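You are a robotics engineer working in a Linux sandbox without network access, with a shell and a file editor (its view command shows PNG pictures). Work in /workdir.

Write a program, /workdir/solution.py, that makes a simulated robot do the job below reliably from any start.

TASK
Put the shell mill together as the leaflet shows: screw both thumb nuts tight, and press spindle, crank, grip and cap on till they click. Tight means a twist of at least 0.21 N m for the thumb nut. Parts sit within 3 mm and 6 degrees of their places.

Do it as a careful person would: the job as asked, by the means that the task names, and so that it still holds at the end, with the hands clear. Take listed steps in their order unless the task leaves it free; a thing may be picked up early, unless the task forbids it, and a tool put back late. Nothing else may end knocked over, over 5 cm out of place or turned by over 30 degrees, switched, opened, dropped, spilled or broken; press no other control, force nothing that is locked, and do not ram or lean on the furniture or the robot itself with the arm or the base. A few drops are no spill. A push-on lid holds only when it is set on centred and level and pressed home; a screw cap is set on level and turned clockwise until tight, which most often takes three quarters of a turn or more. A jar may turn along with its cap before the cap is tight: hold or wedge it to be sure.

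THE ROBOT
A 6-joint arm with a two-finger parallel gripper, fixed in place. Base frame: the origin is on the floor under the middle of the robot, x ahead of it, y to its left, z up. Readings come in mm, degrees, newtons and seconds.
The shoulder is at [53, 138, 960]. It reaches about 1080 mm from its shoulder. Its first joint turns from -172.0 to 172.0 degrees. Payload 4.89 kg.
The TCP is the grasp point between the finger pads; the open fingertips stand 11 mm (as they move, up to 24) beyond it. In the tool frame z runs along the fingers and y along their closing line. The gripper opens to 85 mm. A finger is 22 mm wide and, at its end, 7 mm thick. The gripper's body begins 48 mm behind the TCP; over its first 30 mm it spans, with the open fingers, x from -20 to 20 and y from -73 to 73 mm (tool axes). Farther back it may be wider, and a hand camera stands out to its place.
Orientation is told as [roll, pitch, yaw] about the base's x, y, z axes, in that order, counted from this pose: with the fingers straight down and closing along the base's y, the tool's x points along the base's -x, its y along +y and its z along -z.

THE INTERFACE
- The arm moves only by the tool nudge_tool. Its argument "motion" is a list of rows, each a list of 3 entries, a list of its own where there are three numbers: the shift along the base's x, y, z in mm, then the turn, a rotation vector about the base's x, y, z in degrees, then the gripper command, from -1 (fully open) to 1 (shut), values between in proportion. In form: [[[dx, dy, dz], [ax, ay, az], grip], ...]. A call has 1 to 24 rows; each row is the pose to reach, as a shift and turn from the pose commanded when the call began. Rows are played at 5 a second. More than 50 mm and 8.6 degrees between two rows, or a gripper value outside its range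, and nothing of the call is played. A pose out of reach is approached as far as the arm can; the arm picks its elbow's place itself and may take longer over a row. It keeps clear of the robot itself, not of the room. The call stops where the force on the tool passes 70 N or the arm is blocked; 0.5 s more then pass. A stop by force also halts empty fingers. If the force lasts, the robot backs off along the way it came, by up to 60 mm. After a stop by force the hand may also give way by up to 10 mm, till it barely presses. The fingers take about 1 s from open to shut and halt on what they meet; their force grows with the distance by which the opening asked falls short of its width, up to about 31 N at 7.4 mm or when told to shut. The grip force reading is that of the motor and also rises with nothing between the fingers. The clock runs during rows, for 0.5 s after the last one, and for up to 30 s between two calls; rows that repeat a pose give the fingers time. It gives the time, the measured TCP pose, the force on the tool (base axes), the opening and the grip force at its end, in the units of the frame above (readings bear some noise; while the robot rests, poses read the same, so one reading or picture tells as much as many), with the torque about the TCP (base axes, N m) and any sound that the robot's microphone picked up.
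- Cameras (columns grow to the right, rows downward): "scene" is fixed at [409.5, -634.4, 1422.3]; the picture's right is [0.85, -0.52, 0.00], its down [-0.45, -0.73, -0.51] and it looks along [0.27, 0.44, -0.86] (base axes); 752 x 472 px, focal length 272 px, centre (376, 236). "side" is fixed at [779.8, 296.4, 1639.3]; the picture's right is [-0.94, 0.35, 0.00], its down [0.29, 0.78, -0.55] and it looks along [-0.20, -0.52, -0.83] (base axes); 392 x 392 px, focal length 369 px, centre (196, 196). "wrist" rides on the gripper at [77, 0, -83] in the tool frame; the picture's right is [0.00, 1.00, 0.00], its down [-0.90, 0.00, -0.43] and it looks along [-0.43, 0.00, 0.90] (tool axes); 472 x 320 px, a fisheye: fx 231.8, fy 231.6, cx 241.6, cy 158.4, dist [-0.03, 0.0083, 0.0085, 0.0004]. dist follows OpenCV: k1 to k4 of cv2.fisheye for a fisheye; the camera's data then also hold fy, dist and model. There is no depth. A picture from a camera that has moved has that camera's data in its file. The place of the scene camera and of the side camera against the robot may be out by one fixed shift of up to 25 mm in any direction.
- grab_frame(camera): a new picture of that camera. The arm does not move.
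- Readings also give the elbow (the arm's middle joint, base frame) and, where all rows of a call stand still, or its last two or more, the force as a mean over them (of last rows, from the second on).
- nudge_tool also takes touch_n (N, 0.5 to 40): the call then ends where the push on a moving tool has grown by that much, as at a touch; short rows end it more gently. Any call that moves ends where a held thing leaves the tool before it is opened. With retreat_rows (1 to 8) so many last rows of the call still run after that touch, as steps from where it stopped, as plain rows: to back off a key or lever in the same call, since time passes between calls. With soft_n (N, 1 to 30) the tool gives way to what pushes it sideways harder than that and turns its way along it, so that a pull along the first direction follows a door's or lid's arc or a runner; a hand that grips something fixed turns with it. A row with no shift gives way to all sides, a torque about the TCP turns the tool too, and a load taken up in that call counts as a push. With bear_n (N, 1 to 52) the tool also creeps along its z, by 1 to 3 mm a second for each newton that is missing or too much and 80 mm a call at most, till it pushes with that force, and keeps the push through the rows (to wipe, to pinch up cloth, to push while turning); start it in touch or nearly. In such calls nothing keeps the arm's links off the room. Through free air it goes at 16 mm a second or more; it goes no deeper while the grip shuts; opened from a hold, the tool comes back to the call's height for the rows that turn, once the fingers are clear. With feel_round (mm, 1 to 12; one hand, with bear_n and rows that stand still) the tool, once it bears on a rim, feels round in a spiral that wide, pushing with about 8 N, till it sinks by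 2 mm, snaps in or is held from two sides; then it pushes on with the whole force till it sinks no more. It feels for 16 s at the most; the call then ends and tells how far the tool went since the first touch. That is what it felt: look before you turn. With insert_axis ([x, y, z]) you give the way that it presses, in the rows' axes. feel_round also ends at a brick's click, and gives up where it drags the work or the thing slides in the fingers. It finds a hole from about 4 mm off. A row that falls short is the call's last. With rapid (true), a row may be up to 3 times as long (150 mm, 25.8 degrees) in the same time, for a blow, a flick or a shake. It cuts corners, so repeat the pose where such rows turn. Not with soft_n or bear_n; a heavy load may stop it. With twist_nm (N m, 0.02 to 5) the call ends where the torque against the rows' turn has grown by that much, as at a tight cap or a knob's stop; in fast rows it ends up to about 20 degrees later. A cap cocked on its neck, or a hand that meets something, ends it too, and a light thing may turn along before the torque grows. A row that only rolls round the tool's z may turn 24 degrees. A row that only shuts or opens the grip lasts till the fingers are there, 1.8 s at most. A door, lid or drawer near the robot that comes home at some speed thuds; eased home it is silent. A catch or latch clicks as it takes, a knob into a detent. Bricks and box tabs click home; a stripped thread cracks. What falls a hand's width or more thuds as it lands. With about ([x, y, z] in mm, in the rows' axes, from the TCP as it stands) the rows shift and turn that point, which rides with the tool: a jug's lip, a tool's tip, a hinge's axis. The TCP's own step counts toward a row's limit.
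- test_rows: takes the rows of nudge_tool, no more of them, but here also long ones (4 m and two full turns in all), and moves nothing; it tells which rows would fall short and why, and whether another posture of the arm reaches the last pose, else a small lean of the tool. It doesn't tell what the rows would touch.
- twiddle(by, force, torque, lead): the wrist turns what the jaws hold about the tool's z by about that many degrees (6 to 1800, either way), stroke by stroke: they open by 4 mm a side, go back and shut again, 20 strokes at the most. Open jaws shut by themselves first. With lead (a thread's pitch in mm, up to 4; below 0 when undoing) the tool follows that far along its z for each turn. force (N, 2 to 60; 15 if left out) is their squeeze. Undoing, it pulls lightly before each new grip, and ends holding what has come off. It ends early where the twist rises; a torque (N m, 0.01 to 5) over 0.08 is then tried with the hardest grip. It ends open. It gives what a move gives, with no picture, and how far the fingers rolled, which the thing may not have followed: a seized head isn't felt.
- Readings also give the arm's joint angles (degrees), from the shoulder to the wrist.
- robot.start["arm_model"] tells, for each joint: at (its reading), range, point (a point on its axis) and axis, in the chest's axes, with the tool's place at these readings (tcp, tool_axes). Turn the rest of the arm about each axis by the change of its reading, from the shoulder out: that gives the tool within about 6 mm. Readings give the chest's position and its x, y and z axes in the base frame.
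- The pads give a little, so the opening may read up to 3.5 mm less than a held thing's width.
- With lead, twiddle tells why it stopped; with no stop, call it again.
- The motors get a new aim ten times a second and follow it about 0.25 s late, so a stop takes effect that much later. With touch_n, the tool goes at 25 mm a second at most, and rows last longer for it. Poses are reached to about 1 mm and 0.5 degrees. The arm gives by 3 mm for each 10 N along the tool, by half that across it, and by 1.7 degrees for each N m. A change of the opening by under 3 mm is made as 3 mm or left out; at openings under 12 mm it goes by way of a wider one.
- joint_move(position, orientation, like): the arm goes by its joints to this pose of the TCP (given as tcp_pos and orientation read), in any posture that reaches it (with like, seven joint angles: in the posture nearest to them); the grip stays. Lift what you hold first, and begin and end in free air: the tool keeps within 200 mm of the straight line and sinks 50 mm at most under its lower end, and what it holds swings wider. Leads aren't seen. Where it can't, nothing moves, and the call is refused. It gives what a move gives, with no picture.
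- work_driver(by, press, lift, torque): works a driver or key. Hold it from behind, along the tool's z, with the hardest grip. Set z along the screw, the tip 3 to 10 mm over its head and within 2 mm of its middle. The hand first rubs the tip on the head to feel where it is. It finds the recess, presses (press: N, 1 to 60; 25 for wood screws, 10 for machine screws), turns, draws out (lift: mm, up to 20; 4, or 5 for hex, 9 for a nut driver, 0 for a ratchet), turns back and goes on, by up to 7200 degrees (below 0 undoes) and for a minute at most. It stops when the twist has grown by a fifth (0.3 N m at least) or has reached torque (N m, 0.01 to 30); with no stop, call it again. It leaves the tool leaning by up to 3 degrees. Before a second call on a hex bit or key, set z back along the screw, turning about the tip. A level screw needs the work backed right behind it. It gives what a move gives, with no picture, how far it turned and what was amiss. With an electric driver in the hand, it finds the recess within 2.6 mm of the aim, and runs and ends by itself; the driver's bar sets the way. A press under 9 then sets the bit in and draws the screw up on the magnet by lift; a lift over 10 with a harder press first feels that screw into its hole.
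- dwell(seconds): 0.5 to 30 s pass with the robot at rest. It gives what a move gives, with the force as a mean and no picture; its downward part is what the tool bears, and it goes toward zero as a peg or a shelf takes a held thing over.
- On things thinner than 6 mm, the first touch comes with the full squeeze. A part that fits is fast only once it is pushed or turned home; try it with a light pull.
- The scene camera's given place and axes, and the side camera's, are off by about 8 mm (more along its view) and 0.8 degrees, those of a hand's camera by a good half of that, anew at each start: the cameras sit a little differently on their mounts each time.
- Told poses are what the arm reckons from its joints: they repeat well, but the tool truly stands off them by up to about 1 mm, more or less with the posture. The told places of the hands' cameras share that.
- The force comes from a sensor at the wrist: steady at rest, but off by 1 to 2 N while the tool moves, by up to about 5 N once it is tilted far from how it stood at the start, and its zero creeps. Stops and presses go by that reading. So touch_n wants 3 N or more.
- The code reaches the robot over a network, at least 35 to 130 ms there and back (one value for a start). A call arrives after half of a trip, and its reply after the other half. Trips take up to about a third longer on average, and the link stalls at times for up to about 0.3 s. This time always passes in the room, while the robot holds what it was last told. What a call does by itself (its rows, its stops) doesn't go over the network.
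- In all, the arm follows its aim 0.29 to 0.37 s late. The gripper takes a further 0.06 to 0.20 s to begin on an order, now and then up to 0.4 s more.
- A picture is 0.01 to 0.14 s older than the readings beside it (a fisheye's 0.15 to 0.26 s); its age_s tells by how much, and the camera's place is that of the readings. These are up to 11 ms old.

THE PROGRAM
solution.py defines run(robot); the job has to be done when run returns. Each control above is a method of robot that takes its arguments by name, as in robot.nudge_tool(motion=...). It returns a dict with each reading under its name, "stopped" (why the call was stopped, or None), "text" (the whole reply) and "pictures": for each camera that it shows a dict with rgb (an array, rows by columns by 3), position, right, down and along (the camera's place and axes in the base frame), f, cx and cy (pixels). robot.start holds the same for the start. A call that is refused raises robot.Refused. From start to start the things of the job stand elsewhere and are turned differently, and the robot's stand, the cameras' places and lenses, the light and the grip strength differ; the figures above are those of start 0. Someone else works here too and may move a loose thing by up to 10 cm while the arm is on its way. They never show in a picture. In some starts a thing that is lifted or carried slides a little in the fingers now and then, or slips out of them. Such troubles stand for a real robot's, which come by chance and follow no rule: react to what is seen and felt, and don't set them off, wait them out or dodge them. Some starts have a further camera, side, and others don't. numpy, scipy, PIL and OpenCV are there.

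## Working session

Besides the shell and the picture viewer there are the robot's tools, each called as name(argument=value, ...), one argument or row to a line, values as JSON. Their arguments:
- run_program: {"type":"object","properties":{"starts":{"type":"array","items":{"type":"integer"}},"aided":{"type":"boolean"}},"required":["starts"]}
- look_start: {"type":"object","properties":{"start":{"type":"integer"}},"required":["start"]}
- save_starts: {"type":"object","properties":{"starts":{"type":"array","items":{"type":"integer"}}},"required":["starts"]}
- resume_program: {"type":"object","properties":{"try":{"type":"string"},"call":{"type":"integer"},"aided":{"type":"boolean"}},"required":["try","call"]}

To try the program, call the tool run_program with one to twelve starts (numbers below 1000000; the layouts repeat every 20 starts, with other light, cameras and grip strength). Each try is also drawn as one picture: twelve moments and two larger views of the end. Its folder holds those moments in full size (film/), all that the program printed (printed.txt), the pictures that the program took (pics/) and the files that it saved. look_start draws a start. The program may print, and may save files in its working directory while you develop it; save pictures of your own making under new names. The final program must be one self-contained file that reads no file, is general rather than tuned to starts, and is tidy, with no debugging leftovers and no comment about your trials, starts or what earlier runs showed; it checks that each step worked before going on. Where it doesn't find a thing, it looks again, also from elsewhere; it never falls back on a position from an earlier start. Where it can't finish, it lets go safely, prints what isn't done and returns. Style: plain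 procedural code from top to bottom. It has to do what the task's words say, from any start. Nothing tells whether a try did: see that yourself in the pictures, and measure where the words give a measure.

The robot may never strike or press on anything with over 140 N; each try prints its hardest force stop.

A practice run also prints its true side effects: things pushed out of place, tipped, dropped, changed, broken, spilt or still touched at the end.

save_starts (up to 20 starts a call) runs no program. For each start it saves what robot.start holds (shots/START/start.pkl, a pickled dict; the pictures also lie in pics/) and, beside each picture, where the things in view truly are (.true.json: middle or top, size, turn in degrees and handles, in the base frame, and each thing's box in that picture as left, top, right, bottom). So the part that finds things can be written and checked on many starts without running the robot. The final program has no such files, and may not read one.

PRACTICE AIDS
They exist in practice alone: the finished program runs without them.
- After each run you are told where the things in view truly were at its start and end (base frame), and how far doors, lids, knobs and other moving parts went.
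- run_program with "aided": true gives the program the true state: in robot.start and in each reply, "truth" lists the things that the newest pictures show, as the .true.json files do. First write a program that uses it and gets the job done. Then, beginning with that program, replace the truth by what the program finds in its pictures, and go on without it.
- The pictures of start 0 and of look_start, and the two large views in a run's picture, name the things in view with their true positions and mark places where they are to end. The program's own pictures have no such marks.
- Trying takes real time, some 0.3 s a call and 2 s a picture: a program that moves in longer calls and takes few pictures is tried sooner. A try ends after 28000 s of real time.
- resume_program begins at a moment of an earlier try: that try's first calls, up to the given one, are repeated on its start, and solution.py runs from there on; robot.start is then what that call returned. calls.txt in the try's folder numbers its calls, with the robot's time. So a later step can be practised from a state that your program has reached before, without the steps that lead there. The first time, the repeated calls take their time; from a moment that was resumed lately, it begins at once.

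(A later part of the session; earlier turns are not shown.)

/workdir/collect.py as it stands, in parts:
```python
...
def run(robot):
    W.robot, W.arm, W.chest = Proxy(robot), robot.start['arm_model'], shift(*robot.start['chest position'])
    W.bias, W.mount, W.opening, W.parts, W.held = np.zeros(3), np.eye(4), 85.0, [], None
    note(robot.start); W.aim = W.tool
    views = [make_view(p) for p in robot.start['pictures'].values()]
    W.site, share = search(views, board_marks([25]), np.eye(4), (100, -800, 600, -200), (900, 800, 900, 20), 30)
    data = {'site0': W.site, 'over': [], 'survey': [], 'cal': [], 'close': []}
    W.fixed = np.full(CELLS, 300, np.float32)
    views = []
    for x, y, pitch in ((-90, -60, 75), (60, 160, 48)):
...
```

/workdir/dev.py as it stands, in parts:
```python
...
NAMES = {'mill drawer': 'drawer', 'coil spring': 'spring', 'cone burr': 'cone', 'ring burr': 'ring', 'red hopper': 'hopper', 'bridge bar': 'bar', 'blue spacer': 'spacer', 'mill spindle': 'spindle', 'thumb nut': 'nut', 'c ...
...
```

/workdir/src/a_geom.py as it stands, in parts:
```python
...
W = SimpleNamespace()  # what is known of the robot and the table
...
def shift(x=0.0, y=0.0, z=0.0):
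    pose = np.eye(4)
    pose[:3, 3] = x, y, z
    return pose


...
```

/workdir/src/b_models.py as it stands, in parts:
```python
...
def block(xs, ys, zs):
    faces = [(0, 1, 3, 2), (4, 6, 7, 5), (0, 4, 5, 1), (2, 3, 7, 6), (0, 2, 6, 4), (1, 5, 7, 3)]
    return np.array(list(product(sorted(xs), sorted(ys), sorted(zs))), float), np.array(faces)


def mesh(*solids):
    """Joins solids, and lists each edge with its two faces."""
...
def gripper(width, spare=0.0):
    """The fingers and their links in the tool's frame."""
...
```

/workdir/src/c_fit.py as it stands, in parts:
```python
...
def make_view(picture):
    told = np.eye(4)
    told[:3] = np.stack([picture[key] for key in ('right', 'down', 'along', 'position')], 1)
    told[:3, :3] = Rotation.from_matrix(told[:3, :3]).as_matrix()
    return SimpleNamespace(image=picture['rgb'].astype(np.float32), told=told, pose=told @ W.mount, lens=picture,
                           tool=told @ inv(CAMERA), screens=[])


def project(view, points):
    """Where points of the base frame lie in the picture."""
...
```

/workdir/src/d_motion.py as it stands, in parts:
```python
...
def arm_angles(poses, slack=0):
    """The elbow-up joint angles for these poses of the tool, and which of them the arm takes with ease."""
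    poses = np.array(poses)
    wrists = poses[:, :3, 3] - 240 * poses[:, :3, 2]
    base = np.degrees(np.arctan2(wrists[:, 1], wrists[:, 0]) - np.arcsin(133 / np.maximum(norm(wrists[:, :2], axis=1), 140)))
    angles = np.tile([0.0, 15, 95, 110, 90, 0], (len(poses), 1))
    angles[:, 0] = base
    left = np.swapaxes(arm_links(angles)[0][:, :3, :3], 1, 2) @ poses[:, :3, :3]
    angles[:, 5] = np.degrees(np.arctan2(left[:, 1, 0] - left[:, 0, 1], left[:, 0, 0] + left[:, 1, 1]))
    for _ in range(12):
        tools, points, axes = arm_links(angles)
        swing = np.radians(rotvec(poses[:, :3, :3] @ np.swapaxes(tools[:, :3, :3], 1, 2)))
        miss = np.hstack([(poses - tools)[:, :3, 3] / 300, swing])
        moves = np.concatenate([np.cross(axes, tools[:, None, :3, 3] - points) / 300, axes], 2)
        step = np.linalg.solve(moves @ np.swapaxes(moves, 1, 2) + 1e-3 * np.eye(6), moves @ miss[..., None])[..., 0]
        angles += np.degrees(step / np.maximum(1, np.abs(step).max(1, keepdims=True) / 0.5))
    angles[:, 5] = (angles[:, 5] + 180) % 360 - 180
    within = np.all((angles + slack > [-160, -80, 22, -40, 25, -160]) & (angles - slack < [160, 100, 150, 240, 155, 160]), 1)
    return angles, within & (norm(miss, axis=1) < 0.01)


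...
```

run_program(
  starts=[30,31,32,33,34,35,36,37,38,39],
  aided=true,
)

```text
start 30: the program ran to its end; ended at 170 s after 176 calls; force stops 0; side effects: none; picture: runs/017_start30/film.png
truly, at the start (base frame, mm): mill drawer middle [837.0, -254.0, 770.0], turned -106.0 degrees; coil spring middle [593.0, -215.0, 756.0], turned -12.0 degrees; cone burr middle [692.0, -293.0, 764.0], turned 114.0 degrees; ring burr middle [645.0, -170.0, 761.0], turned -22.0 degrees; red hopper middle [445.0, -668.0, 773.0], turned -94.0 degrees; bridge bar middle [282.0, -619.0, 755.0], turned -161.0 degrees; blue spacer middle [135.0, -637.0, 749.0], turned -42.0 degrees; mill spindle middle [643.0, -431.0, 821.0], turned -135.0 degrees; thumb nut middle [355.0, -764.0, 757.0], turned -33.0 degrees; thumb nut middle [301.0, -721.0, 757.0], turned 142.0 degrees; crank arm middle [253.0, -504.0, 758.0], turned -92.0 degrees; crank grip middle [381.0, -567.0, 764.0], turned -4.0 degrees; spindle cap middle [461.0, -346.0, 758.0], turned 164.0 degrees; mill box middle [516.0, -502.0, 839.0], turned -135.0 degrees; white board middle [481.0, -467.0, 759.0], turned -135.0 degrees; shell mill leaflet middle [697.0, -668.0, 873.0], turned -134.0 degrees
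truly, at the end (base frame, mm): mill drawer middle [837.0, -254.0, 770.0], turned -106.0 degrees; coil spring middle [593.0, -215.0, 756.0], turned -12.0 degrees; cone burr middle [692.0, -293.0, 764.0], turned 114.0 degrees; ring burr middle [645.0, -170.0, 761.0], turned -22.0 degrees; red hopper middle [445.0, -668.0, 773.0], turned -94.0 degrees; bridge bar middle [282.0, -619.0, 755.0], turned -161.0 degrees; blue spacer middle [135.0, -637.0, 749.0], turned -42.0 degrees; mill spindle middle [643.0, -431.0, 821.0], turned -135.0 degrees; thumb nut middle [355.0, -764.0, 757.0], turned -33.0 degrees; thumb nut middle [301.0, -721.0, 757.0], turned 142.0 degrees; crank arm middle [253.0, -504.0, 758.0], turned -92.0 degrees; crank grip middle [381.0, -567.0, 764.0], turned -4.0 degrees; spindle cap middle [461.0, -346.0, 758.0], turned 164.0 degrees; mill box middle [516.0, -502.0, 839.0], turned -135.0 degrees; white board middle [481.0, -467.0, 759.0], turned -135.0 degrees; shell mill leaflet middle [697.0, -668.0, 873.0], turned -134.0 degrees

start 31: the program ran to its end; ended at 165 s after 166 calls; force stops 0; side effects: none; picture: runs/017_start31/film.png
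truly, at the start (base frame, mm): mill drawer middle [596.0, -10.0, 774.0], turned -68.0 degrees; coil spring middle [450.0, -120.0, 756.0], turned -174.0 degrees; cone burr middle [376.0, -199.0, 764.0], turned 142.0 degrees; ring burr middle [680.0, -194.0, 761.0], turned -42.0 degrees; red hopper middle [306.0, -525.0, 773.0], turned 47.0 degrees; bridge bar middle [276.0, -438.0, 755.0], turned -135.0 degrees; blue spacer middle [196.0, -364.0, 762.0], turned -60.0 degrees; mill spindle middle [573.0, -290.0, 821.0], turned -135.0 degrees; thumb nut middle [163.0, -536.0, 757.0], turned -45.0 degrees; thumb nut middle [241.0, -564.0, 757.0], turned -123.0 degrees; crank arm middle [236.0, -379.0, 765.0], turned -135.0 degrees; crank grip middle [84.0, -467.0, 764.0], turned 49.0 degrees; spindle cap middle [742.0, -144.0, 749.0], turned 2.0 degrees; mill box middle [445.0, -361.0, 839.0], turned -135.0 degrees; white board middle [410.0, -325.0, 759.0], turned -135.0 degrees
truly, at the end (base frame, mm): mill drawer middle [596.0, -10.0, 774.0], turned -68.0 degrees; coil spring middle [450.0, -120.0, 756.0], turned -174.0 degrees; cone burr middle [376.0, -199.0, 764.0], turned 142.0 degrees; ring burr middle [680.0, -194.0, 761.0], turned -42.0 degrees; red hopper middle [306.0, -525.0, 773.0], turned 47.0 degrees; bridge bar middle [276.0, -438.0, 755.0], turned -135.0 degrees; blue spacer middle [196.0, -364.0, 762.0], turned -60.0 degrees; mill spindle middle [573.0, -290.0, 821.0], turned -135.0 degrees; thumb nut middle [163.0, -536.0, 757.0], turned -45.0 degrees; thumb nut middle [241.0, -564.0, 757.0], turned -123.0 degrees; crank arm middle [236.0, -379.0, 765.0], turned -135.0 degrees; crank grip middle [84.0, -467.0, 764.0], turned 49.0 degrees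; spindle cap middle [742.0, -144.0, 749.0], turned 2.0 degrees; mill box middle [445.0, -361.0, 839.0], turned -135.0 degrees; white board middle [410.0, -325.0, 759.0], turned -135.0 degrees; shell mill leaflet middle [615.0, -611.0, 873.0], turned -128.0 degrees

start 32: the program ran to its end; ended at 162 s after 176 calls; force stops 0; side effects: none; picture: runs/017_start32/film.png
truly, at the start (base frame, mm): mill drawer middle [646.0, -21.0, 775.0], turned -37.0 degrees; coil spring middle [749.0, -168.0, 756.0], turned 151.0 degrees; cone burr middle [819.0, -113.0, 754.0], turned 76.0 degrees; ring burr middle [681.0, -139.0, 761.0], turned 4.0 degrees; red hopper middle [453.0, -502.0, 773.0], turned -153.0 degrees; bridge bar middle [329.0, -651.0, 755.0], turned 176.0 degrees; blue spacer middle [390.0, -581.0, 762.0], turned -127.0 degrees; mill spindle middle [643.0, -290.0, 821.0], turned -135.0 degrees; thumb nut middle [251.0, -374.0, 757.0], turned 150.0 degrees; thumb nut middle [248.0, -540.0, 757.0], turned -102.0 degrees; crank arm middle [307.0, -379.0, 765.0], turned -135.0 degrees; crank grip middle [333.0, -530.0, 764.0], turned -67.0 degrees; spindle cap middle [802.0, -246.0, 749.0], turned 163.0 degrees; mill box middle [516.0, -361.0, 839.0], turned -135.0 degrees; white board middle [481.0, -325.0, 759.0], turned -135.0 degrees
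truly, at the end (base frame, mm): mill drawer middle [646.0, -21.0, 775.0], turned -37.0 degrees; coil spring middle [749.0, -168.0, 756.0], turned 151.0 degrees; cone burr middle [819.0, -113.0, 754.0], turned 76.0 degrees; ring burr middle [681.0, -139.0, 761.0], turned 4.0 degrees; red hopper middle [453.0, -502.0, 773.0], turned -153.0 degrees; bridge bar middle [329.0, -651.0, 755.0], turned 176.0 degrees; blue spacer middle [390.0, -581.0, 762.0], turned -127.0 degrees; mill spindle middle [643.0, -290.0, 821.0], turned -135.0 degrees; thumb nut middle [251.0, -374.0, 757.0], turned 150.0 degrees; thumb nut middle [248.0, -540.0, 757.0], turned -102.0 degrees; crank arm middle [307.0, -379.0, 765.0], turned -135.0 degrees; crank grip middle [333.0, -530.0, 764.0], turned -67.0 degrees; spindle cap middle [802.0, -246.0, 749.0], turned 163.0 degrees; mill box middle [516.0, -361.0, 839.0], turned -135.0 degrees; white board middle [481.0, -325.0, 759.0], turned -135.0 degrees; shell mill leaflet middle [770.0, -523.0, 873.0], turned -127.0 degrees

start 33: the program ran to its end; ended at 170 s after 168 calls; force stops 0; side effects: none; picture: runs/017_start33/film.png
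truly, at the start (base frame, mm): mill drawer middle [593.0, -70.0, 775.0], turned -135.0 degrees; coil spring middle [772.0, -123.0, 746.0], turned 129.0 degrees; cone burr middle [443.0, -115.0, 764.0], turned 85.0 degrees; ring burr middle [733.0, -159.0, 761.0], turned -19.0 degrees; red hopper middle [368.0, -528.0, 773.0], turned -43.0 degrees; bridge bar middle [311.0, -403.0, 755.0], turned -135.0 degrees; blue spacer middle [154.0, -503.0, 752.0], turned -49.0 degrees; mill spindle middle [608.0, -255.0, 821.0], turned -135.0 degrees; thumb nut middle [224.0, -494.0, 757.0], turned 104.0 degrees; thumb nut middle [279.0, -603.0, 757.0], turned -54.0 degrees; crank arm middle [231.0, -313.0, 754.0], turned -171.0 degrees; crank grip middle [216.0, -563.0, 754.0], turned -81.0 degrees; spindle cap middle [701.0, -38.0, 749.0], turned -57.0 degrees; mill box middle [481.0, -325.0, 839.0], turned -135.0 degrees; shell mill leaflet middle [692.0, -455.0, 873.0], turned -130.0 degrees; white board middle [445.0, -290.0, 759.0], turned -135.0 degrees
truly, at the end (base frame, mm): mill drawer middle [593.0, -70.0, 775.0], turned -135.0 degrees; coil spring middle [772.0, -123.0, 746.0], turned 129.0 degrees; cone burr middle [443.0, -115.0, 764.0], turned 85.0 degrees; ring burr middle [733.0, -159.0, 761.0], turned -19.0 degrees; red hopper middle [368.0, -528.0, 773.0], turned -43.0 degrees; bridge bar middle [311.0, -403.0, 755.0], turned -135.0 degrees; blue spacer middle [154.0, -503.0, 752.0], turned -49.0 degrees; mill spindle middle [608.0, -255.0, 821.0], turned -135.0 degrees; thumb nut middle [224.0, -494.0, 757.0], turned 104.0 degrees; thumb nut middle [279.0, -603.0, 757.0], turned -54.0 degrees; crank arm middle [231.0, -313.0, 754.0], turned -171.0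 degrees; crank grip middle [216.0, -563.0, 754.0], turned -81.0 degrees; spindle cap middle [701.0, -38.0, 749.0], turned -57.0 degrees; mill box middle [481.0, -325.0, 839.0], turned -135.0 degrees; white board middle [445.0, -290.0, 759.0], turned -135.0 degrees; shell mill leaflet middle [692.0, -455.0, 873.0], turned -130.0 degrees

start 34: the program ran to its end; ended at 174 s after 177 calls; force stops 0; side effects: none; picture: runs/017_start34/film.png
truly, at the start (base frame, mm): mill drawer middle [798.0, 12.0, 773.0], turned -110.0 degrees; coil spring middle [696.0, -441.0, 746.0], turned 179.0 degrees; cone burr middle [598.0, -93.0, 764.0], turned -19.0 degrees; ring burr middle [896.0, -59.0, 751.0], turned 139.0 degrees; red hopper middle [535.0, -508.0, 773.0], turned 20.0 degrees; bridge bar middle [453.0, -403.0, 755.0], turned -135.0 degrees; blue spacer middle [309.0, -424.0, 762.0], turned 56.0 degrees; mill spindle middle [750.0, -255.0, 821.0], turned -135.0 degrees; thumb nut middle [390.0, -496.0, 757.0], turned 12.0 degrees; thumb nut middle [331.0, -525.0, 752.0], turned -52.0 degrees; crank arm middle [361.0, -359.0, 759.0], turned -33.0 degrees; crank grip middle [352.0, -635.0, 754.0], turned 132.0 degrees; spindle cap middle [635.0, -55.0, 758.0], turned -151.0 degrees
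truly, at the end (base frame, mm): mill drawer middle [798.0, 12.0, 773.0], turned -110.0 degrees; coil spring middle [696.0, -441.0, 746.0], turned 179.0 degrees; cone burr middle [598.0, -93.0, 764.0], turned -19.0 degrees; ring burr middle [896.0, -59.0, 751.0], turned 139.0 degrees; red hopper middle [535.0, -508.0, 773.0], turned 20.0 degrees; bridge bar middle [453.0, -403.0, 755.0], turned -135.0 degrees; blue spacer middle [309.0, -424.0, 762.0], turned 56.0 degrees; mill spindle middle [750.0, -255.0, 821.0], turned -135.0 degrees; thumb nut middle [390.0, -496.0, 757.0], turned 12.0 degrees; thumb nut middle [331.0, -525.0, 752.0], turned -52.0 degrees; crank arm middle [361.0, -359.0, 759.0], turned -33.0 degrees; crank grip middle [352.0, -635.0, 754.0], turned 132.0 degrees; spindle cap middle [635.0, -55.0, 758.0], turned -151.0 degrees; mill box middle [622.0, -325.0, 839.0], turned -135.0 degrees; white board middle [587.0, -290.0, 759.0], turned -135.0 degrees; shell mill leaflet middle [855.0, -513.0, 873.0], turned -125.0 degrees

start 35: the program ran to its end; ended at 159 s after 94 calls; force stops 0; side effects: none; picture: runs/017_start35/film.png
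truly, at the start (base frame, mm): mill drawer middle [694.0, -44.0, 774.0], turned 138.0 degrees; coil spring middle [440.0, -255.0, 756.0], turned 144.0 degrees; cone burr middle [520.0, -178.0, 764.0], turned -66.0 degrees; ring burr middle [877.0, -184.0, 751.0], turned -138.0 degrees; red hopper middle [441.0, -546.0, 773.0], turned -135.0 degrees; bridge bar middle [382.0, -474.0, 755.0], turned -135.0 degrees; blue spacer middle [223.0, -484.0, 762.0], turned 59.0 degrees; mill spindle middle [679.0, -325.0, 821.0], turned -135.0 degrees; thumb nut middle [368.0, -581.0, 757.0], turned -117.0 degrees; thumb nut middle [268.0, -603.0, 752.0], turned 166.0 degrees; crank arm middle [343.0, -414.0, 765.0], turned -135.0 degrees; crank grip middle [285.0, -682.0, 754.0], turned 163.0 degrees; spindle cap middle [618.0, -130.0, 758.0], turned 78.0 degrees; mill box middle [552.0, -396.0, 839.0], turned -135.0 degrees; white board middle [516.0, -361.0, 759.0], turned -135.0 degrees
truly, at the end (base frame, mm): mill drawer middle [694.0, -44.0, 774.0], turned 138.0 degrees; coil spring middle [440.0, -255.0, 756.0], turned 144.0 degrees; cone burr middle [520.0, -178.0, 764.0], turned -66.0 degrees; ring burr middle [877.0, -184.0, 751.0], turned -138.0 degrees; red hopper middle [441.0, -546.0, 773.0], turned -135.0 degrees; bridge bar middle [382.0, -474.0, 755.0], turned -135.0 degrees; blue spacer middle [223.0, -484.0, 762.0], turned 59.0 degrees; mill spindle middle [679.0, -325.0, 821.0], turned -135.0 degrees; thumb nut middle [368.0, -581.0, 757.0], turned -117.0 degrees; thumb nut middle [268.0, -603.0, 752.0], turned 166.0 degrees; crank arm middle [343.0, -414.0, 765.0], turned -135.0 degrees; crank grip middle [285.0, -682.0, 754.0], turned 163.0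 degrees; spindle cap middle [618.0, -130.0, 758.0], turned 78.0 degrees; mill box middle [552.0, -396.0, 839.0], turned -135.0 degrees; white board middle [516.0, -361.0, 759.0], turned -135.0 degrees; shell mill leaflet middle [806.0, -498.0, 873.0], turned -131.0 degrees

start 36: the program ran to its end; ended at 162 s after 94 calls; force stops 0; side effects: none; picture: runs/017_start36/film.png
truly, at the start (base frame, mm): mill drawer middle [558.0, -176.0, 775.0], turned -135.0 degrees; coil spring middle [663.0, -149.0, 748.0], turned 137.0 degrees; cone burr middle [409.0, -181.0, 759.0], turned -151.0 degrees; ring burr middle [737.0, -307.0, 751.0], turned 123.0 degrees; red hopper middle [353.0, -559.0, 773.0], turned -135.0 degrees; bridge bar middle [276.0, -509.0, 755.0], turned -135.0 degrees; blue spacer middle [130.0, -567.0, 762.0], turned 81.0 degrees; mill spindle middle [573.0, -361.0, 821.0], turned -135.0 degrees; thumb nut middle [232.0, -652.0, 757.0], turned 62.0 degrees; thumb nut middle [303.0, -617.0, 757.0], turned -53.0 degrees; crank arm middle [233.0, -431.0, 761.0], turned -171.0 degrees; crank grip middle [106.0, -508.0, 763.0], turned 147.0 degrees; spindle cap middle [790.0, -238.0, 749.0], turned 61.0 degrees; mill box middle [445.0, -431.0, 839.0], turned -135.0 degrees; white board middle [410.0, -396.0, 759.0], turned -135.0 degrees
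truly, at the end (base frame, mm): mill drawer middle [558.0, -176.0, 775.0], turned -135.0 degrees; coil spring middle [663.0, -149.0, 748.0], turned 137.0 degrees; cone burr middle [409.0, -181.0, 759.0], turned -151.0 degrees; ring burr middle [737.0, -307.0, 751.0], turned 123.0 degrees; red hopper middle [353.0, -559.0, 773.0], turned -135.0 degrees; bridge bar middle [276.0, -509.0, 755.0], turned -135.0 degrees; blue spacer middle [130.0, -567.0, 762.0], turned 81.0 degrees; mill spindle middle [573.0, -361.0, 821.0], turned -135.0 degrees; thumb nut middle [232.0, -652.0, 757.0], turned 62.0 degrees; thumb nut middle [303.0, -617.0, 757.0], turned -53.0 degrees; crank arm middle [233.0, -431.0, 761.0], turned -171.0 degrees; crank grip middle [106.0, -508.0, 763.0], turned 147.0 degrees; spindle cap middle [790.0, -238.0, 749.0], turned 61.0 degrees; mill box middle [445.0, -431.0, 839.0], turned -135.0 degrees; white board middle [410.0, -396.0, 759.0], turned -135.0 degrees; shell mill leaflet middle [662.0, -634.0, 873.0], turned -138.0 degrees

start 37: the program ran to its end; ended at 173 s after 177 calls; force stops 0; side effects: none; picture: runs/017_start37/film.png
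truly, at the start (base frame, mm): mill drawer middle [781.0, -25.0, 775.0], turned -56.0 degrees; coil spring middle [856.0, -96.0, 756.0], turned -167.0 degrees; cone burr middle [560.0, -133.0, 764.0], turned -105.0 degrees; ring burr middle [542.0, -216.0, 761.0], turned -23.0 degrees; red hopper middle [530.0, -453.0, 773.0], turned -135.0 degrees; bridge bar middle [427.0, -546.0, 755.0], turned -57.0 degrees; blue spacer middle [386.0, -599.0, 749.0], turned -46.0 degrees; mill spindle middle [750.0, -255.0, 821.0], turned -135.0 degrees; thumb nut middle [499.0, -537.0, 757.0], turned -179.0 degrees; thumb nut middle [329.0, -339.0, 752.0], turned -64.0 degrees; crank arm middle [256.0, -446.0, 756.0], turned -98.0 degrees; crank grip middle [322.0, -534.0, 754.0], turned -165.0 degrees; spindle cap middle [920.0, -231.0, 750.0], turned -113.0 degrees; straining cloth middle [367.0, -793.0, 760.0], its own corners [[383.0, -729.0, 741.0], [301.0, -789.0, 741.0], [327.0, -864.0, 741.0], [476.0, -766.0, 741.0]], 29% lying open; mill box middle [622.0, -325.0, 839.0], turned -135.0 degrees
truly, at the end (base frame, mm): mill drawer middle [781.0, -25.0, 775.0], turned -56.0 degrees; coil spring middle [856.0, -96.0, 756.0], turned -167.0 degrees; cone burr middle [560.0, -133.0, 764.0], turned -105.0 degrees; ring burr middle [542.0, -216.0, 761.0], turned -23.0 degrees; red hopper middle [530.0, -453.0, 773.0], turned -135.0 degrees; bridge bar middle [427.0, -546.0, 755.0], turned -57.0 degrees; blue spacer middle [386.0, -599.0, 749.0], turned -46.0 degrees; mill spindle middle [750.0, -255.0, 821.0], turned -135.0 degrees; thumb nut middle [499.0, -537.0, 757.0], turned -179.0 degrees; thumb nut middle [329.0, -339.0, 752.0], turned -64.0 degrees; crank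 arm middle [256.0, -446.0, 756.0], turned -98.0 degrees; crank grip middle [322.0, -534.0, 754.0], turned -165.0 degrees; spindle cap middle [920.0, -231.0, 750.0], turned -113.0 degrees; mill box middle [622.0, -325.0, 839.0], turned -135.0 degrees; white board middle [587.0, -290.0, 759.0], turned -135.0 degrees; shell mill leaflet middle [786.0, -501.0, 873.0], turned -129.0 degrees

start 38: the program ran to its end; ended at 159 s after 94 calls; force stops 0; side effects: none; picture: runs/017_start38/film.png
truly, at the start (base frame, mm): mill drawer middle [645.0, 34.0, 775.0], turned -155.0 degrees; coil spring middle [538.0, -98.0, 756.0], turned -9.0 degrees; cone burr middle [771.0, -110.0, 764.0], turned -119.0 degrees; ring burr middle [814.0, -163.0, 751.0], turned -162.0 degrees; red hopper middle [408.0, -466.0, 773.0], turned 6.0 degrees; bridge bar middle [346.0, -330.0, 755.0], turned 101.0 degrees; blue spacer middle [209.0, -453.0, 762.0], turned -18.0 degrees; mill spindle middle [643.0, -219.0, 821.0], turned -135.0 degrees; thumb nut middle [150.0, -415.0, 752.0], turned -109.0 degrees; thumb nut middle [242.0, -515.0, 754.0], turned -30.0 degrees; crank arm middle [238.0, -337.0, 759.0], turned 136.0 degrees; crank grip middle [329.0, -549.0, 764.0], turned -97.0 degrees; spindle cap middle [792.0, -55.0, 749.0], turned -164.0 degrees; mill box middle [516.0, -290.0, 839.0], turned -135.0 degrees; white board middle [481.0, -255.0, 759.0], turned -135.0 degrees; shell mill leaflet middle [699.0, -490.0, 873.0], turned -146.0 degrees
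truly, at the end (base frame, mm): mill drawer middle [645.0, 34.0, 775.0], turned -155.0 degrees; coil spring middle [567.0, -176.0, 756.0], turned -3.0 degrees; cone burr middle [771.0, -110.0, 764.0], turned -119.0 degrees; ring burr middle [814.0, -163.0, 751.0], turned -162.0 degrees; red hopper middle [408.0, -466.0, 773.0], turned 6.0 degrees; bridge bar middle [346.0, -330.0, 755.0], turned 101.0 degrees; blue spacer middle [209.0, -453.0, 762.0], turned -19.0 degrees; mill spindle middle [643.0, -219.0, 821.0], turned -135.0 degrees; thumb nut middle [150.0, -415.0, 752.0], turned -109.0 degrees; thumb nut middle [242.0, -515.0, 754.0], turned -30.0 degrees; crank arm middle [238.0, -337.0, 759.0], turned 136.0 degrees; crank grip middle [329.0, -549.0, 764.0], turned -97.0 degrees; spindle cap middle [792.0, -55.0, 749.0], turned -164.0 degrees; mill box middle [516.0, -290.0, 839.0], turned -135.0 degrees; white board middle [481.0, -255.0, 759.0], turned -135.0 degrees; shell mill leaflet middle [699.0, -490.0, 873.0], turned -146.0 degrees

start 39: the program ran to its end; ended at 165 s after 94 calls; force stops 0; side effects: none; picture: runs/017_start39/film.png
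truly, at the start (base frame, mm): mill drawer middle [634.0, -23.0, 775.0], turned -159.0 degrees; coil spring middle [753.0, -290.0, 746.0], turned 127.0 degrees; cone burr middle [721.0, -156.0, 764.0], turned -40.0 degrees; ring burr middle [494.0, -126.0, 761.0], turned -92.0 degrees; red hopper middle [440.0, -520.0, 773.0], turned 55.0 degrees; bridge bar middle [321.0, -420.0, 755.0], turned 116.0 degrees; blue spacer middle [194.0, -431.0, 762.0], turned 2.0 degrees; mill spindle middle [643.0, -290.0, 821.0], turned -135.0 degrees; thumb nut middle [322.0, -617.0, 757.0], turned -179.0 degrees; thumb nut middle [260.0, -462.0, 757.0], turned 171.0 degrees; crank arm middle [364.0, -565.0, 761.0], turned -49.0 degrees; crank grip middle [232.0, -613.0, 754.0], turned -107.0 degrees; spindle cap middle [839.0, -129.0, 749.0], turned 135.0 degrees
truly, at the end (base frame, mm): mill drawer middle [634.0, -23.0, 775.0], turned -159.0 degrees; coil spring middle [753.0, -290.0, 746.0], turned 127.0 degrees; cone burr middle [721.0, -156.0, 764.0], turned -40.0 degrees; ring burr middle [494.0, -126.0, 761.0], turned -92.0 degrees; red hopper middle [440.0, -520.0, 773.0], turned 55.0 degrees; bridge bar middle [321.0, -420.0, 755.0], turned 116.0 degrees; blue spacer middle [194.0, -431.0, 762.0], turned 2.0 degrees; mill spindle middle [643.0, -290.0, 821.0], turned -135.0 degrees; thumb nut middle [322.0, -617.0, 757.0], turned -179.0 degrees; thumb nut middle [260.0, -462.0, 757.0], turned 171.0 degrees; crank arm middle [364.0, -565.0, 761.0], turned -49.0 degrees; crank grip middle [232.0, -613.0, 754.0], turned -107.0 degrees; spindle cap middle [839.0, -129.0, 749.0], turned 135.0 degrees; mill box middle [516.0, -361.0, 839.0], turned -135.0 degrees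; white board middle [481.0, -325.0, 759.0], turned -135.0 degrees; shell mill leaflet middle [692.0, -585.0, 873.0], turned -135.0 degrees
```

```bash
cd /workdir
grep -h FOLD runs/017*/log.txt; grep -h TEST runs/017_start30/log.txt | sed -n '1p;20p' | cut -c1-400; grep -h TEST runs/017*/log.txt | grep -v "all " | awk '{print $2,$3,$4,$5,$6,$7,$8,$9}' | head -5;  grep -h TEST runs/017*/log.txt | sed 's/^TEST[^{]*//' | sed 's/[0-9.]\+/N/g' | cut -c1-260 | sort | uniq -c | sort -rn | head
```

```text
FOLD [-114.3   12.1  115.2  111.3   73.2   48. ] [[-116.82   11.65  115.15  109.2    71.25   45.37]]
TEST 0 -60 [-66.0, 46.0, 107.0, 184.0, 144.0, 53.0] {'stopped': None, 'every row is in reach': '', 'truth': [{'name': 'mill drawer', 'centre': [837.0, -254.0, 770.0], 'size': [108.0, 128.0, 50.0], 'yaw': -106.0, 'tilt': 6, 'foot_top_z': [739.0, 801.0]}, {'name': 'coil spring', 'centre': [593.0, -215.0, 756.0], 'size': [17.0, 16.0, 12.0], 'yaw': -12.0, 'tilt': 0, 'foot_top_z': [750.0, 762.0]}, {'na
TEST 60 -15 [-84.0, 28.0, 108.0, 151.0, 88.0, -9.0] {'stopped': None, 'every row is in reach': '', 'truth': [{'name': 'mill drawer', 'centre': [837.0, -254.0, 770.0], 'size': [108.0, 128.0, 50.0], 'yaw': -106.0, 'tilt': 6, 'foot_top_z': [739.0, 801.0]}, {'name': 'coil spring', 'centre': [593.0, -215.0, 756.0], 'size': [17.0, 16.0, 12.0], 'yaw': -12.0, 'tilt': 0, 'foot_top_z': [750.0, 762.0]}, {'na
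0 -60 [-66.0, 46.0, 107.0, 184.0, 144.0, 53.0]
0 -45 [-69.0, 38.0, 107.0, 167.0, 130.0, 58.0]
0 -30 [-74.0, 33.0, 105.0, 154.0, 116.0, 58.0]
0 -15 [-78.0, 31.0, 101.0, 141.0, 102.0, 56.0]
0 15 [-87.0, 34.0, 89.0, 113.0, 79.0, 47.0]
    217 {'stopped': None, 'every row is in reach': '', 'truth': [{'name': 'mill drawer', 'centre': [N, -N, N], 'size': [N, N, N], 'yaw': -N, 'tilt': N, 'foot_top_z': [N, N]}, {'name': 'coil spring', 'centre': [N, -N, N], 'size': [N, N, N], 'yaw': -N, 'tilt': N, 'foot_
    148 {'stopped': None, 'every row is in reach': '', 'truth': [{'name': 'mill drawer', 'centre': [N, -N, N], 'size': [N, N, N], 'yaw': -N, 'tilt': N, 'foot_top_z': [N, N]}, {'name': 'coil spring', 'centre': [N, -N, N], 'size': [N, N, N], 'yaw': N, 'tilt': N, 'foot_t
     80 {'stopped': None, 'every row is in reach': '', 'truth': [{'name': 'mill drawer', 'centre': [N, N, N], 'size': [N, N, N], 'yaw': -N, 'tilt': N, 'foot_top_z': [N, N]}, {'name': 'coil spring', 'centre': [N, -N, N], 'size': [N, N, N], 'yaw': N, 'tilt': N, 'foot_to
     15 {'stopped': None, 'would fall short': 'row N (row N: joint N at its end (N is at the shoulder); short by N mm and N degrees; another posture of the arm reaches the last pose)', 'truth': [{'name': 'mill drawer', 'centre': [N, -N, N], 'size': [N, N, N], 'yaw': -
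      8 {'stopped': None, 'would fall short': "row N (row N: the arm would meet the robot's body; short by N mm and N degrees; no clear posture reaches the last pose from here; it does with the tool turned by [N, N, N] degrees about the base axes)", 'truth': [{'name':
      3 {'stopped': None, 'would fall short': 'row N (row N: joint N at its end (N is at the shoulder); short by N mm and N degrees; another posture of the arm reaches the last pose)', 'truth': [{'name': 'mill drawer', 'centre': [N, N, N], 'size': [N, N, N], 'yaw': -N
      3 {'stopped': None, 'would fall short': "row N (row N: the arm would meet the robot's body; short by N mm and N degrees; no clear posture reaches the last pose from here; it does with the tool turned by [-N, N, -N] degrees about the base axes)", 'truth': [{'name
      2 {'stopped': None, 'would fall short': "row N (row N: the arm would meet the robot's body; short by N mm and N degrees; no clear posture reaches the last pose from here; it does with the tool turned by [N, -N, N] degrees about the base axes)", 'truth': [{'name'
      1 {'stopped': None, 'would fall short': 'row N (row N: joint N at its end (N is at the shoulder); short by N mm and N degrees; no clear posture reaches the last pose from here; it does with the tool turned by [-N, N, -N] degrees about the base axes)', 'truth': [
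```

```bash
cd /workdir; grep -h TEST runs/017*/log.txt | grep "fall short" | sed "s/{'stopped': None, 'would fall short': //; s/, 'truth.*//" | cut -c6-150 | sort | awk 'NR%1==0' | head -40; grep -h "out of reach" runs/017*/log.txt | cut -c1-300
```

```text
120 -45 [-110.0, 13.0, 141.0, 149.0, 45.0, -96.0] "row 6 (row 6: the arm would meet the robot's body; short by 8.0 mm and 2.0 degrees; no clear p
120 -45 [-113.0, 15.0, 136.0, 143.0, 46.0, -101.0] "row 6 (row 6: the arm would meet the robot's body; short by 7.0 mm and 2.0 degrees; no clear 
120 -60 [-116.0, 18.0, 142.0, 143.0, 32.0, -110.0] "row 6 (row 6: the arm would meet the robot's body; short by 28.0 mm and 10.0 degrees; no clea
120 -60 [-119.0, 20.0, 137.0, 134.0, 33.0, -115.0] "row 6 (row 6: the arm would meet the robot's body; short by 25.0 mm and 8.0 degrees; no clear
150 -60 [-110.0, 23.0, 120.0, 99.0, 45.0, -144.0] "row 6 (row 6: the arm would meet the robot's body; short by 8.0 mm and 3.0 degrees; no clear p
150 -60 [-113.0, 26.0, 114.0, 94.0, 47.0, -147.0] "row 6 (row 6: the arm would meet the robot's body; short by 26.0 mm and 9.0 degrees; no clear 
270 -15 [-85.0, 19.0, 114.0, 121.0, 100.0, 141.0] 'row 6 (row 6: joint 6 at its end (1 is at the shoulder); short by 8.0 mm and 45.0 degrees; ano
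270 -30 [-74.0, 31.0, 96.0, 100.0, 104.0, 154.0] 'row 6 (row 6: joint 6 at its end (1 is at the shoulder); short by 6.0 mm and 33.0 degrees; anot
270 -30 [-77.0, 24.0, 106.0, 103.0, 105.0, 151.0] 'row 6 (row 6: joint 6 at its end (1 is at the shoulder); short by 8.0 mm and 36.0 degrees; ano
270 -30 [-77.0, 45.0, 70.0, 89.0, 105.0, 151.0] 'row 6 (row 6: joint 6 at its end (1 is at the shoulder); short by 7.0 mm and 35.0 degrees; anoth
270 -30 [-82.0, 25.0, 104.0, 104.0, 107.0, 147.0] 'row 6 (row 6: joint 6 at its end (1 is at the shoulder); short by 8.0 mm and 40.0 degrees; ano
270 -45 [-75.0, 55.0, 54.0, 68.0, 111.0, 158.0] 'row 6 (row 6: joint 6 at its end (1 is at the shoulder); short by 7.0 mm and 30.0 degrees; anoth
270 -45 [-79.0, 33.0, 94.0, 87.0, 113.0, 155.0] 'row 6 (row 6: joint 6 at its end (1 is at the shoulder); short by 6.0 mm and 34.0 degrees; anoth
270 15 [-71.0, 16.0, 126.0, 156.0, 83.0, 154.0] 'row 6 (row 6: joint 6 at its end (1 is at the shoulder); short by 6.0 mm and 28.0 degrees; anoth
270 15 [-72.0, 15.0, 127.0, 156.0, 83.0, 154.0] 'row 6 (row 6: joint 6 at its end (1 is at the shoulder); short by 5.0 mm and 28.0 degrees; anoth
270 15 [-87.0, 28.0, 107.0, 146.0, 80.0, 139.0] 'row 6 (row 6: joint 6 at its end (1 is at the shoulder); short by 8.0 mm and 43.0 degrees; anoth
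270 15 [-96.0, 11.0, 133.0, 153.0, 78.0, 130.0] 'row 6 (row 6: joint 6 at its end (1 is at the shoulder); short by 8.0 mm and 50.0 degrees; anoth
270 30 [-104.0, 12.0, 142.0, 170.0, 65.0, 125.0] 'row 6 (row 6: joint 6 at its end (1 is at the shoulder); short by 8.0 mm and 50.0 degrees; anot
270 30 [-76.0, 17.0, 137.0, 180.0, 75.0, 153.0] 'row 6 (row 6: joint 6 at its end (1 is at the shoulder); short by 5.0 mm and 28.0 degrees; anoth
270 30 [-91.0, 29.0, 116.0, 166.0, 69.0, 138.0] 'row 6 (row 6: joint 6 at its end (1 is at the shoulder); short by 7.0 mm and 42.0 degrees; anoth
270 45 [-111.0, 19.0, 148.0, 190.0, 50.0, 122.0] 'row 6 (row 6: joint 6 at its end (1 is at the shoulder); short by 7.0 mm and 49.0 degrees; no c
270 45 [-79.0, 27.0, 142.0, 208.0, 67.0, 154.0] 'row 6 (row 6: joint 6 at its end (1 is at the shoulder); short by 5.0 mm and 26.0 degrees; anoth
270 45 [-80.0, 26.0, 143.0, 209.0, 66.0, 154.0] 'row 6 (row 6: joint 6 at its end (1 is at the shoulder); short by 6.0 mm and 26.0 degrees; anoth
270 60 [-83.0, 41.0, 144.0, 239.0, 57.0, 158.0] 'row 6 (row 6: joint 6 at its end (1 is at the shoulder); short by 5.0 mm and 23.0 degrees; anoth
270 60 [-99.0, 43.0, 124.0, 212.0, 45.0, 145.0] 'row 6 (row 6: joint 6 at its end (1 is at the shoulder); short by 6.0 mm and 34.0 degrees; anoth
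300 45 [-110.0, 13.0, 141.0, 149.0, 45.0, 84.0] "row 6 (row 6: the arm would meet the robot's body; short by 7.0 mm and 4.0 degrees; no clear pos
300 45 [-113.0, 15.0, 136.0, 143.0, 46.0, 79.0] "row 6 (row 6: the arm would meet the robot's body; short by 6.0 mm and 3.0 degrees; no clear pos
300 60 [-116.0, 18.0, 142.0, 143.0, 32.0, 70.0] "row 6 (row 6: the arm would meet the robot's body; short by 26.0 mm and 15.0 degrees; no clear p
300 60 [-119.0, 20.0, 137.0, 134.0, 33.0, 65.0] "row 6 (row 6: the arm would meet the robot's body; short by 28.0 mm and 15.0 degrees; no clear p
330 60 [-110.0, 23.0, 120.0, 99.0, 45.0, 36.0] "row 6 (row 6: the arm would meet the robot's body; short by 8.0 mm and 4.0 degrees; no clear post
330 60 [-113.0, 26.0, 114.0, 94.0, 47.0, 33.0] "row 6 (row 6: the arm would meet the robot's body; short by 24.0 mm and 10.0 degrees; no clear po
90 -45 [-111.0, 19.0, 148.0, 190.0, 50.0, -58.0] "row 6 (row 6: the arm would meet the robot's body; short by 21.0 mm and 5.0 degrees; no clear p
90 nudge_tool 11 {} t 153.2 p [ 349.  -177.8  143.8] F [0.6 0.6 0.4] T [0.12, 0.01, 0.0] w 85.3 0.1 out of reach, approached as far as the arm can: row 7 (row 7: the arm would meet the robot's body; short by 5.0 mm and 1.0 degrees)
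```

```bash
cd /workdir; grep -h TEST runs/017*/log.txt | grep -v "fall short" | sed "s/{'stopped.*//; s/[],[]//g" | sort -k4 -n | head -8; sed -i 's/\[-160, -80, 22, -40, 25, -160\]/[-104, -80, 22, -40, 25, -160]/' src/d_motion.py
cat > data.py <<'E'
import pickle,sys,glob,time
exec(''.join(open(f).read() for f in sorted(glob.glob('/workdir/src/*.py'))))
exec(open('/workdir/dev.py').read())
def load(s):
    d=pickle.load(open(glob.glob(f'/workdir/runs/01[67]_start{20+s}/data.pkl')[0],'rb'))
    st=pickle.load(open(f'/workdir/shots/{s}/start.pkl','rb'))
    W.arm,W.chest=st['arm_model'],shift(*st['chest position'])
    W.mount,W.mill,W.site=d['mount'],d['mill'],d['mill'].copy(); W.parts=[]; W.held=None; W.width=85
    for k in ('over','survey','cal','close'):
        vs=[]
        for x in d[k]:
            v=make_view(x['lens']); v.screens=[(mesh(*gripper(x['width'], 1.0), block((-22, 22), (-75, 75), (-70, -44))), v.tool)]; v.truth=x['truth']; v.kind=x.get('kind'); v.centre=x.get('centre'); vs.append(v)
        d[k]=vs
    things=[]
    for v in d['survey'][::-1]:
        for t in v.truth:
            if t['name'] in NAMES and sum(o['name']==t['name'] for o in things)<1+(t['name']=='thumb nut') and all(norm(np.subtract(o['centre'],t['centre']))>12 for o in things): things.append(t)
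    d['things']=things
    return SimpleNamespace(**d)
def show(ims,cols,name='a',k=1):
    ims=[np.clip(i,0,255).astype(np.uint8) for i in ims]; ims=[np.dstack([i]*3) if i.ndim==2 else i for i in ims]
    while len(ims)%cols: ims.append(ims[0]*0)
    im=np.vstack([np.hstack(ims[i:i+cols]) for i in range(0,len(ims),cols)])[:,:,::-1]
    cv2.imwrite(f'/workdir/v/{name}.png',cv2.resize(im,None,fx=k,fy=k,interpolation=cv2.INTER_CUBIC if k>1 else cv2.INTER_AREA))
E
python3 - <<'E'
from data import *
d=load(5); show([v.image for v in d.survey[:7]]+[v.image for v in d.survey[9:11]],3)
E
```

```text
TEST 150 -45 -109.0 20.0 119.0 110.0 54.0 -134.0 
TEST 330 45 -109.0 20.0 119.0 110.0 54.0 46.0 
TEST 120 -60 -107.0 26.0 137.0 159.0 30.0 -95.0 
TEST 300 60 -107.0 26.0 137.0 159.0 30.0 86.0 
TEST 120 -30 -106.0 12.0 133.0 145.0 60.0 -91.0 
TEST 150 -45 -106.0 17.0 124.0 114.0 53.0 -130.0 
TEST 300 30 -106.0 12.0 133.0 145.0 60.0 89.0 
TEST 330 45 -106.0 17.0 124.0 114.0 53.0 50.0 
```

View /workdir/v/a.png

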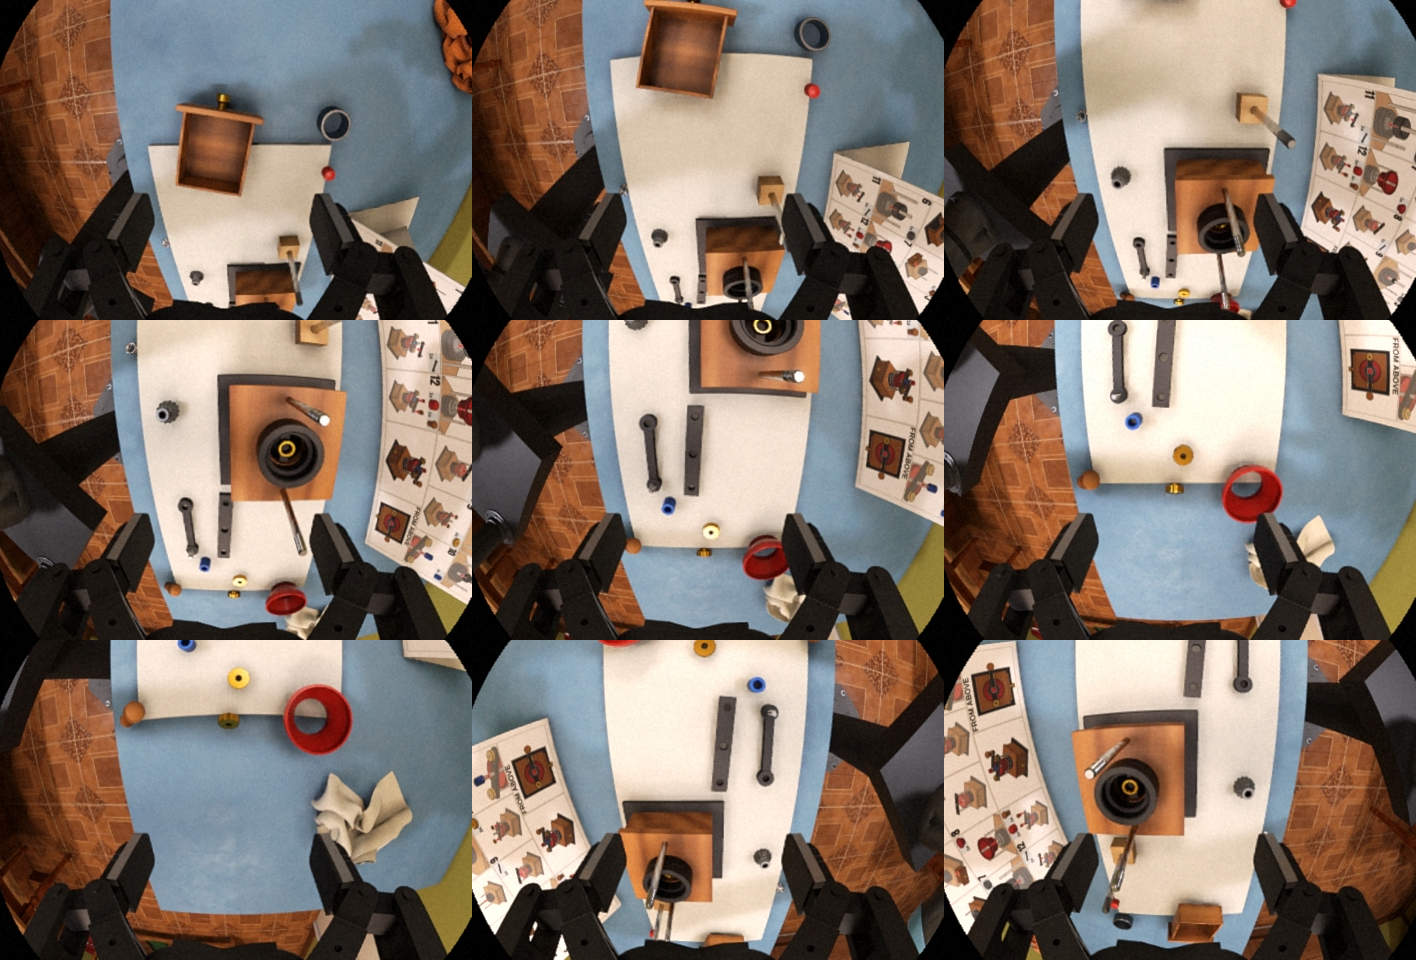

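```bash
cd /workdir; sed -i 's/\[-104, -80, 22/[-102, -80, 22/' src/d_motion.py; cat >> data.py <<'E'
def crop(v,c,r,size=100,im=None):
    p=project(v,np.array(c,float)); k=size/(2*r*v.lens['f']/norm(v.pose[:3,3]-c))
    return cv2.warpAffine(v.image if im is None else im,np.array([[-k,0,size/2+k*p[0]],[0,-k,size/2+k*p[1]]]),(size,size),flags=cv2.INTER_CUBIC if im is None else cv2.INTER_NEAREST)
E
python3 - <<'E'
from data import *
rows=[]
for s in (0,3,4,5,6,14,16,17,18):
    d=load(s); row=[]
    for k,r in (('spring',18),('cone',28),('ring',36),('nut',24),('spacer',22),('cap',20),('grip',32)):
        vs=[v for v in d.close if v.kind==k][-2:]
        row+=[crop(v,v.centre,r) for v in vs]+[np.zeros((100,100,3))]*(2-len(vs))
    rows+=row
show(rows,14)
E
```

```text
(no output)
```

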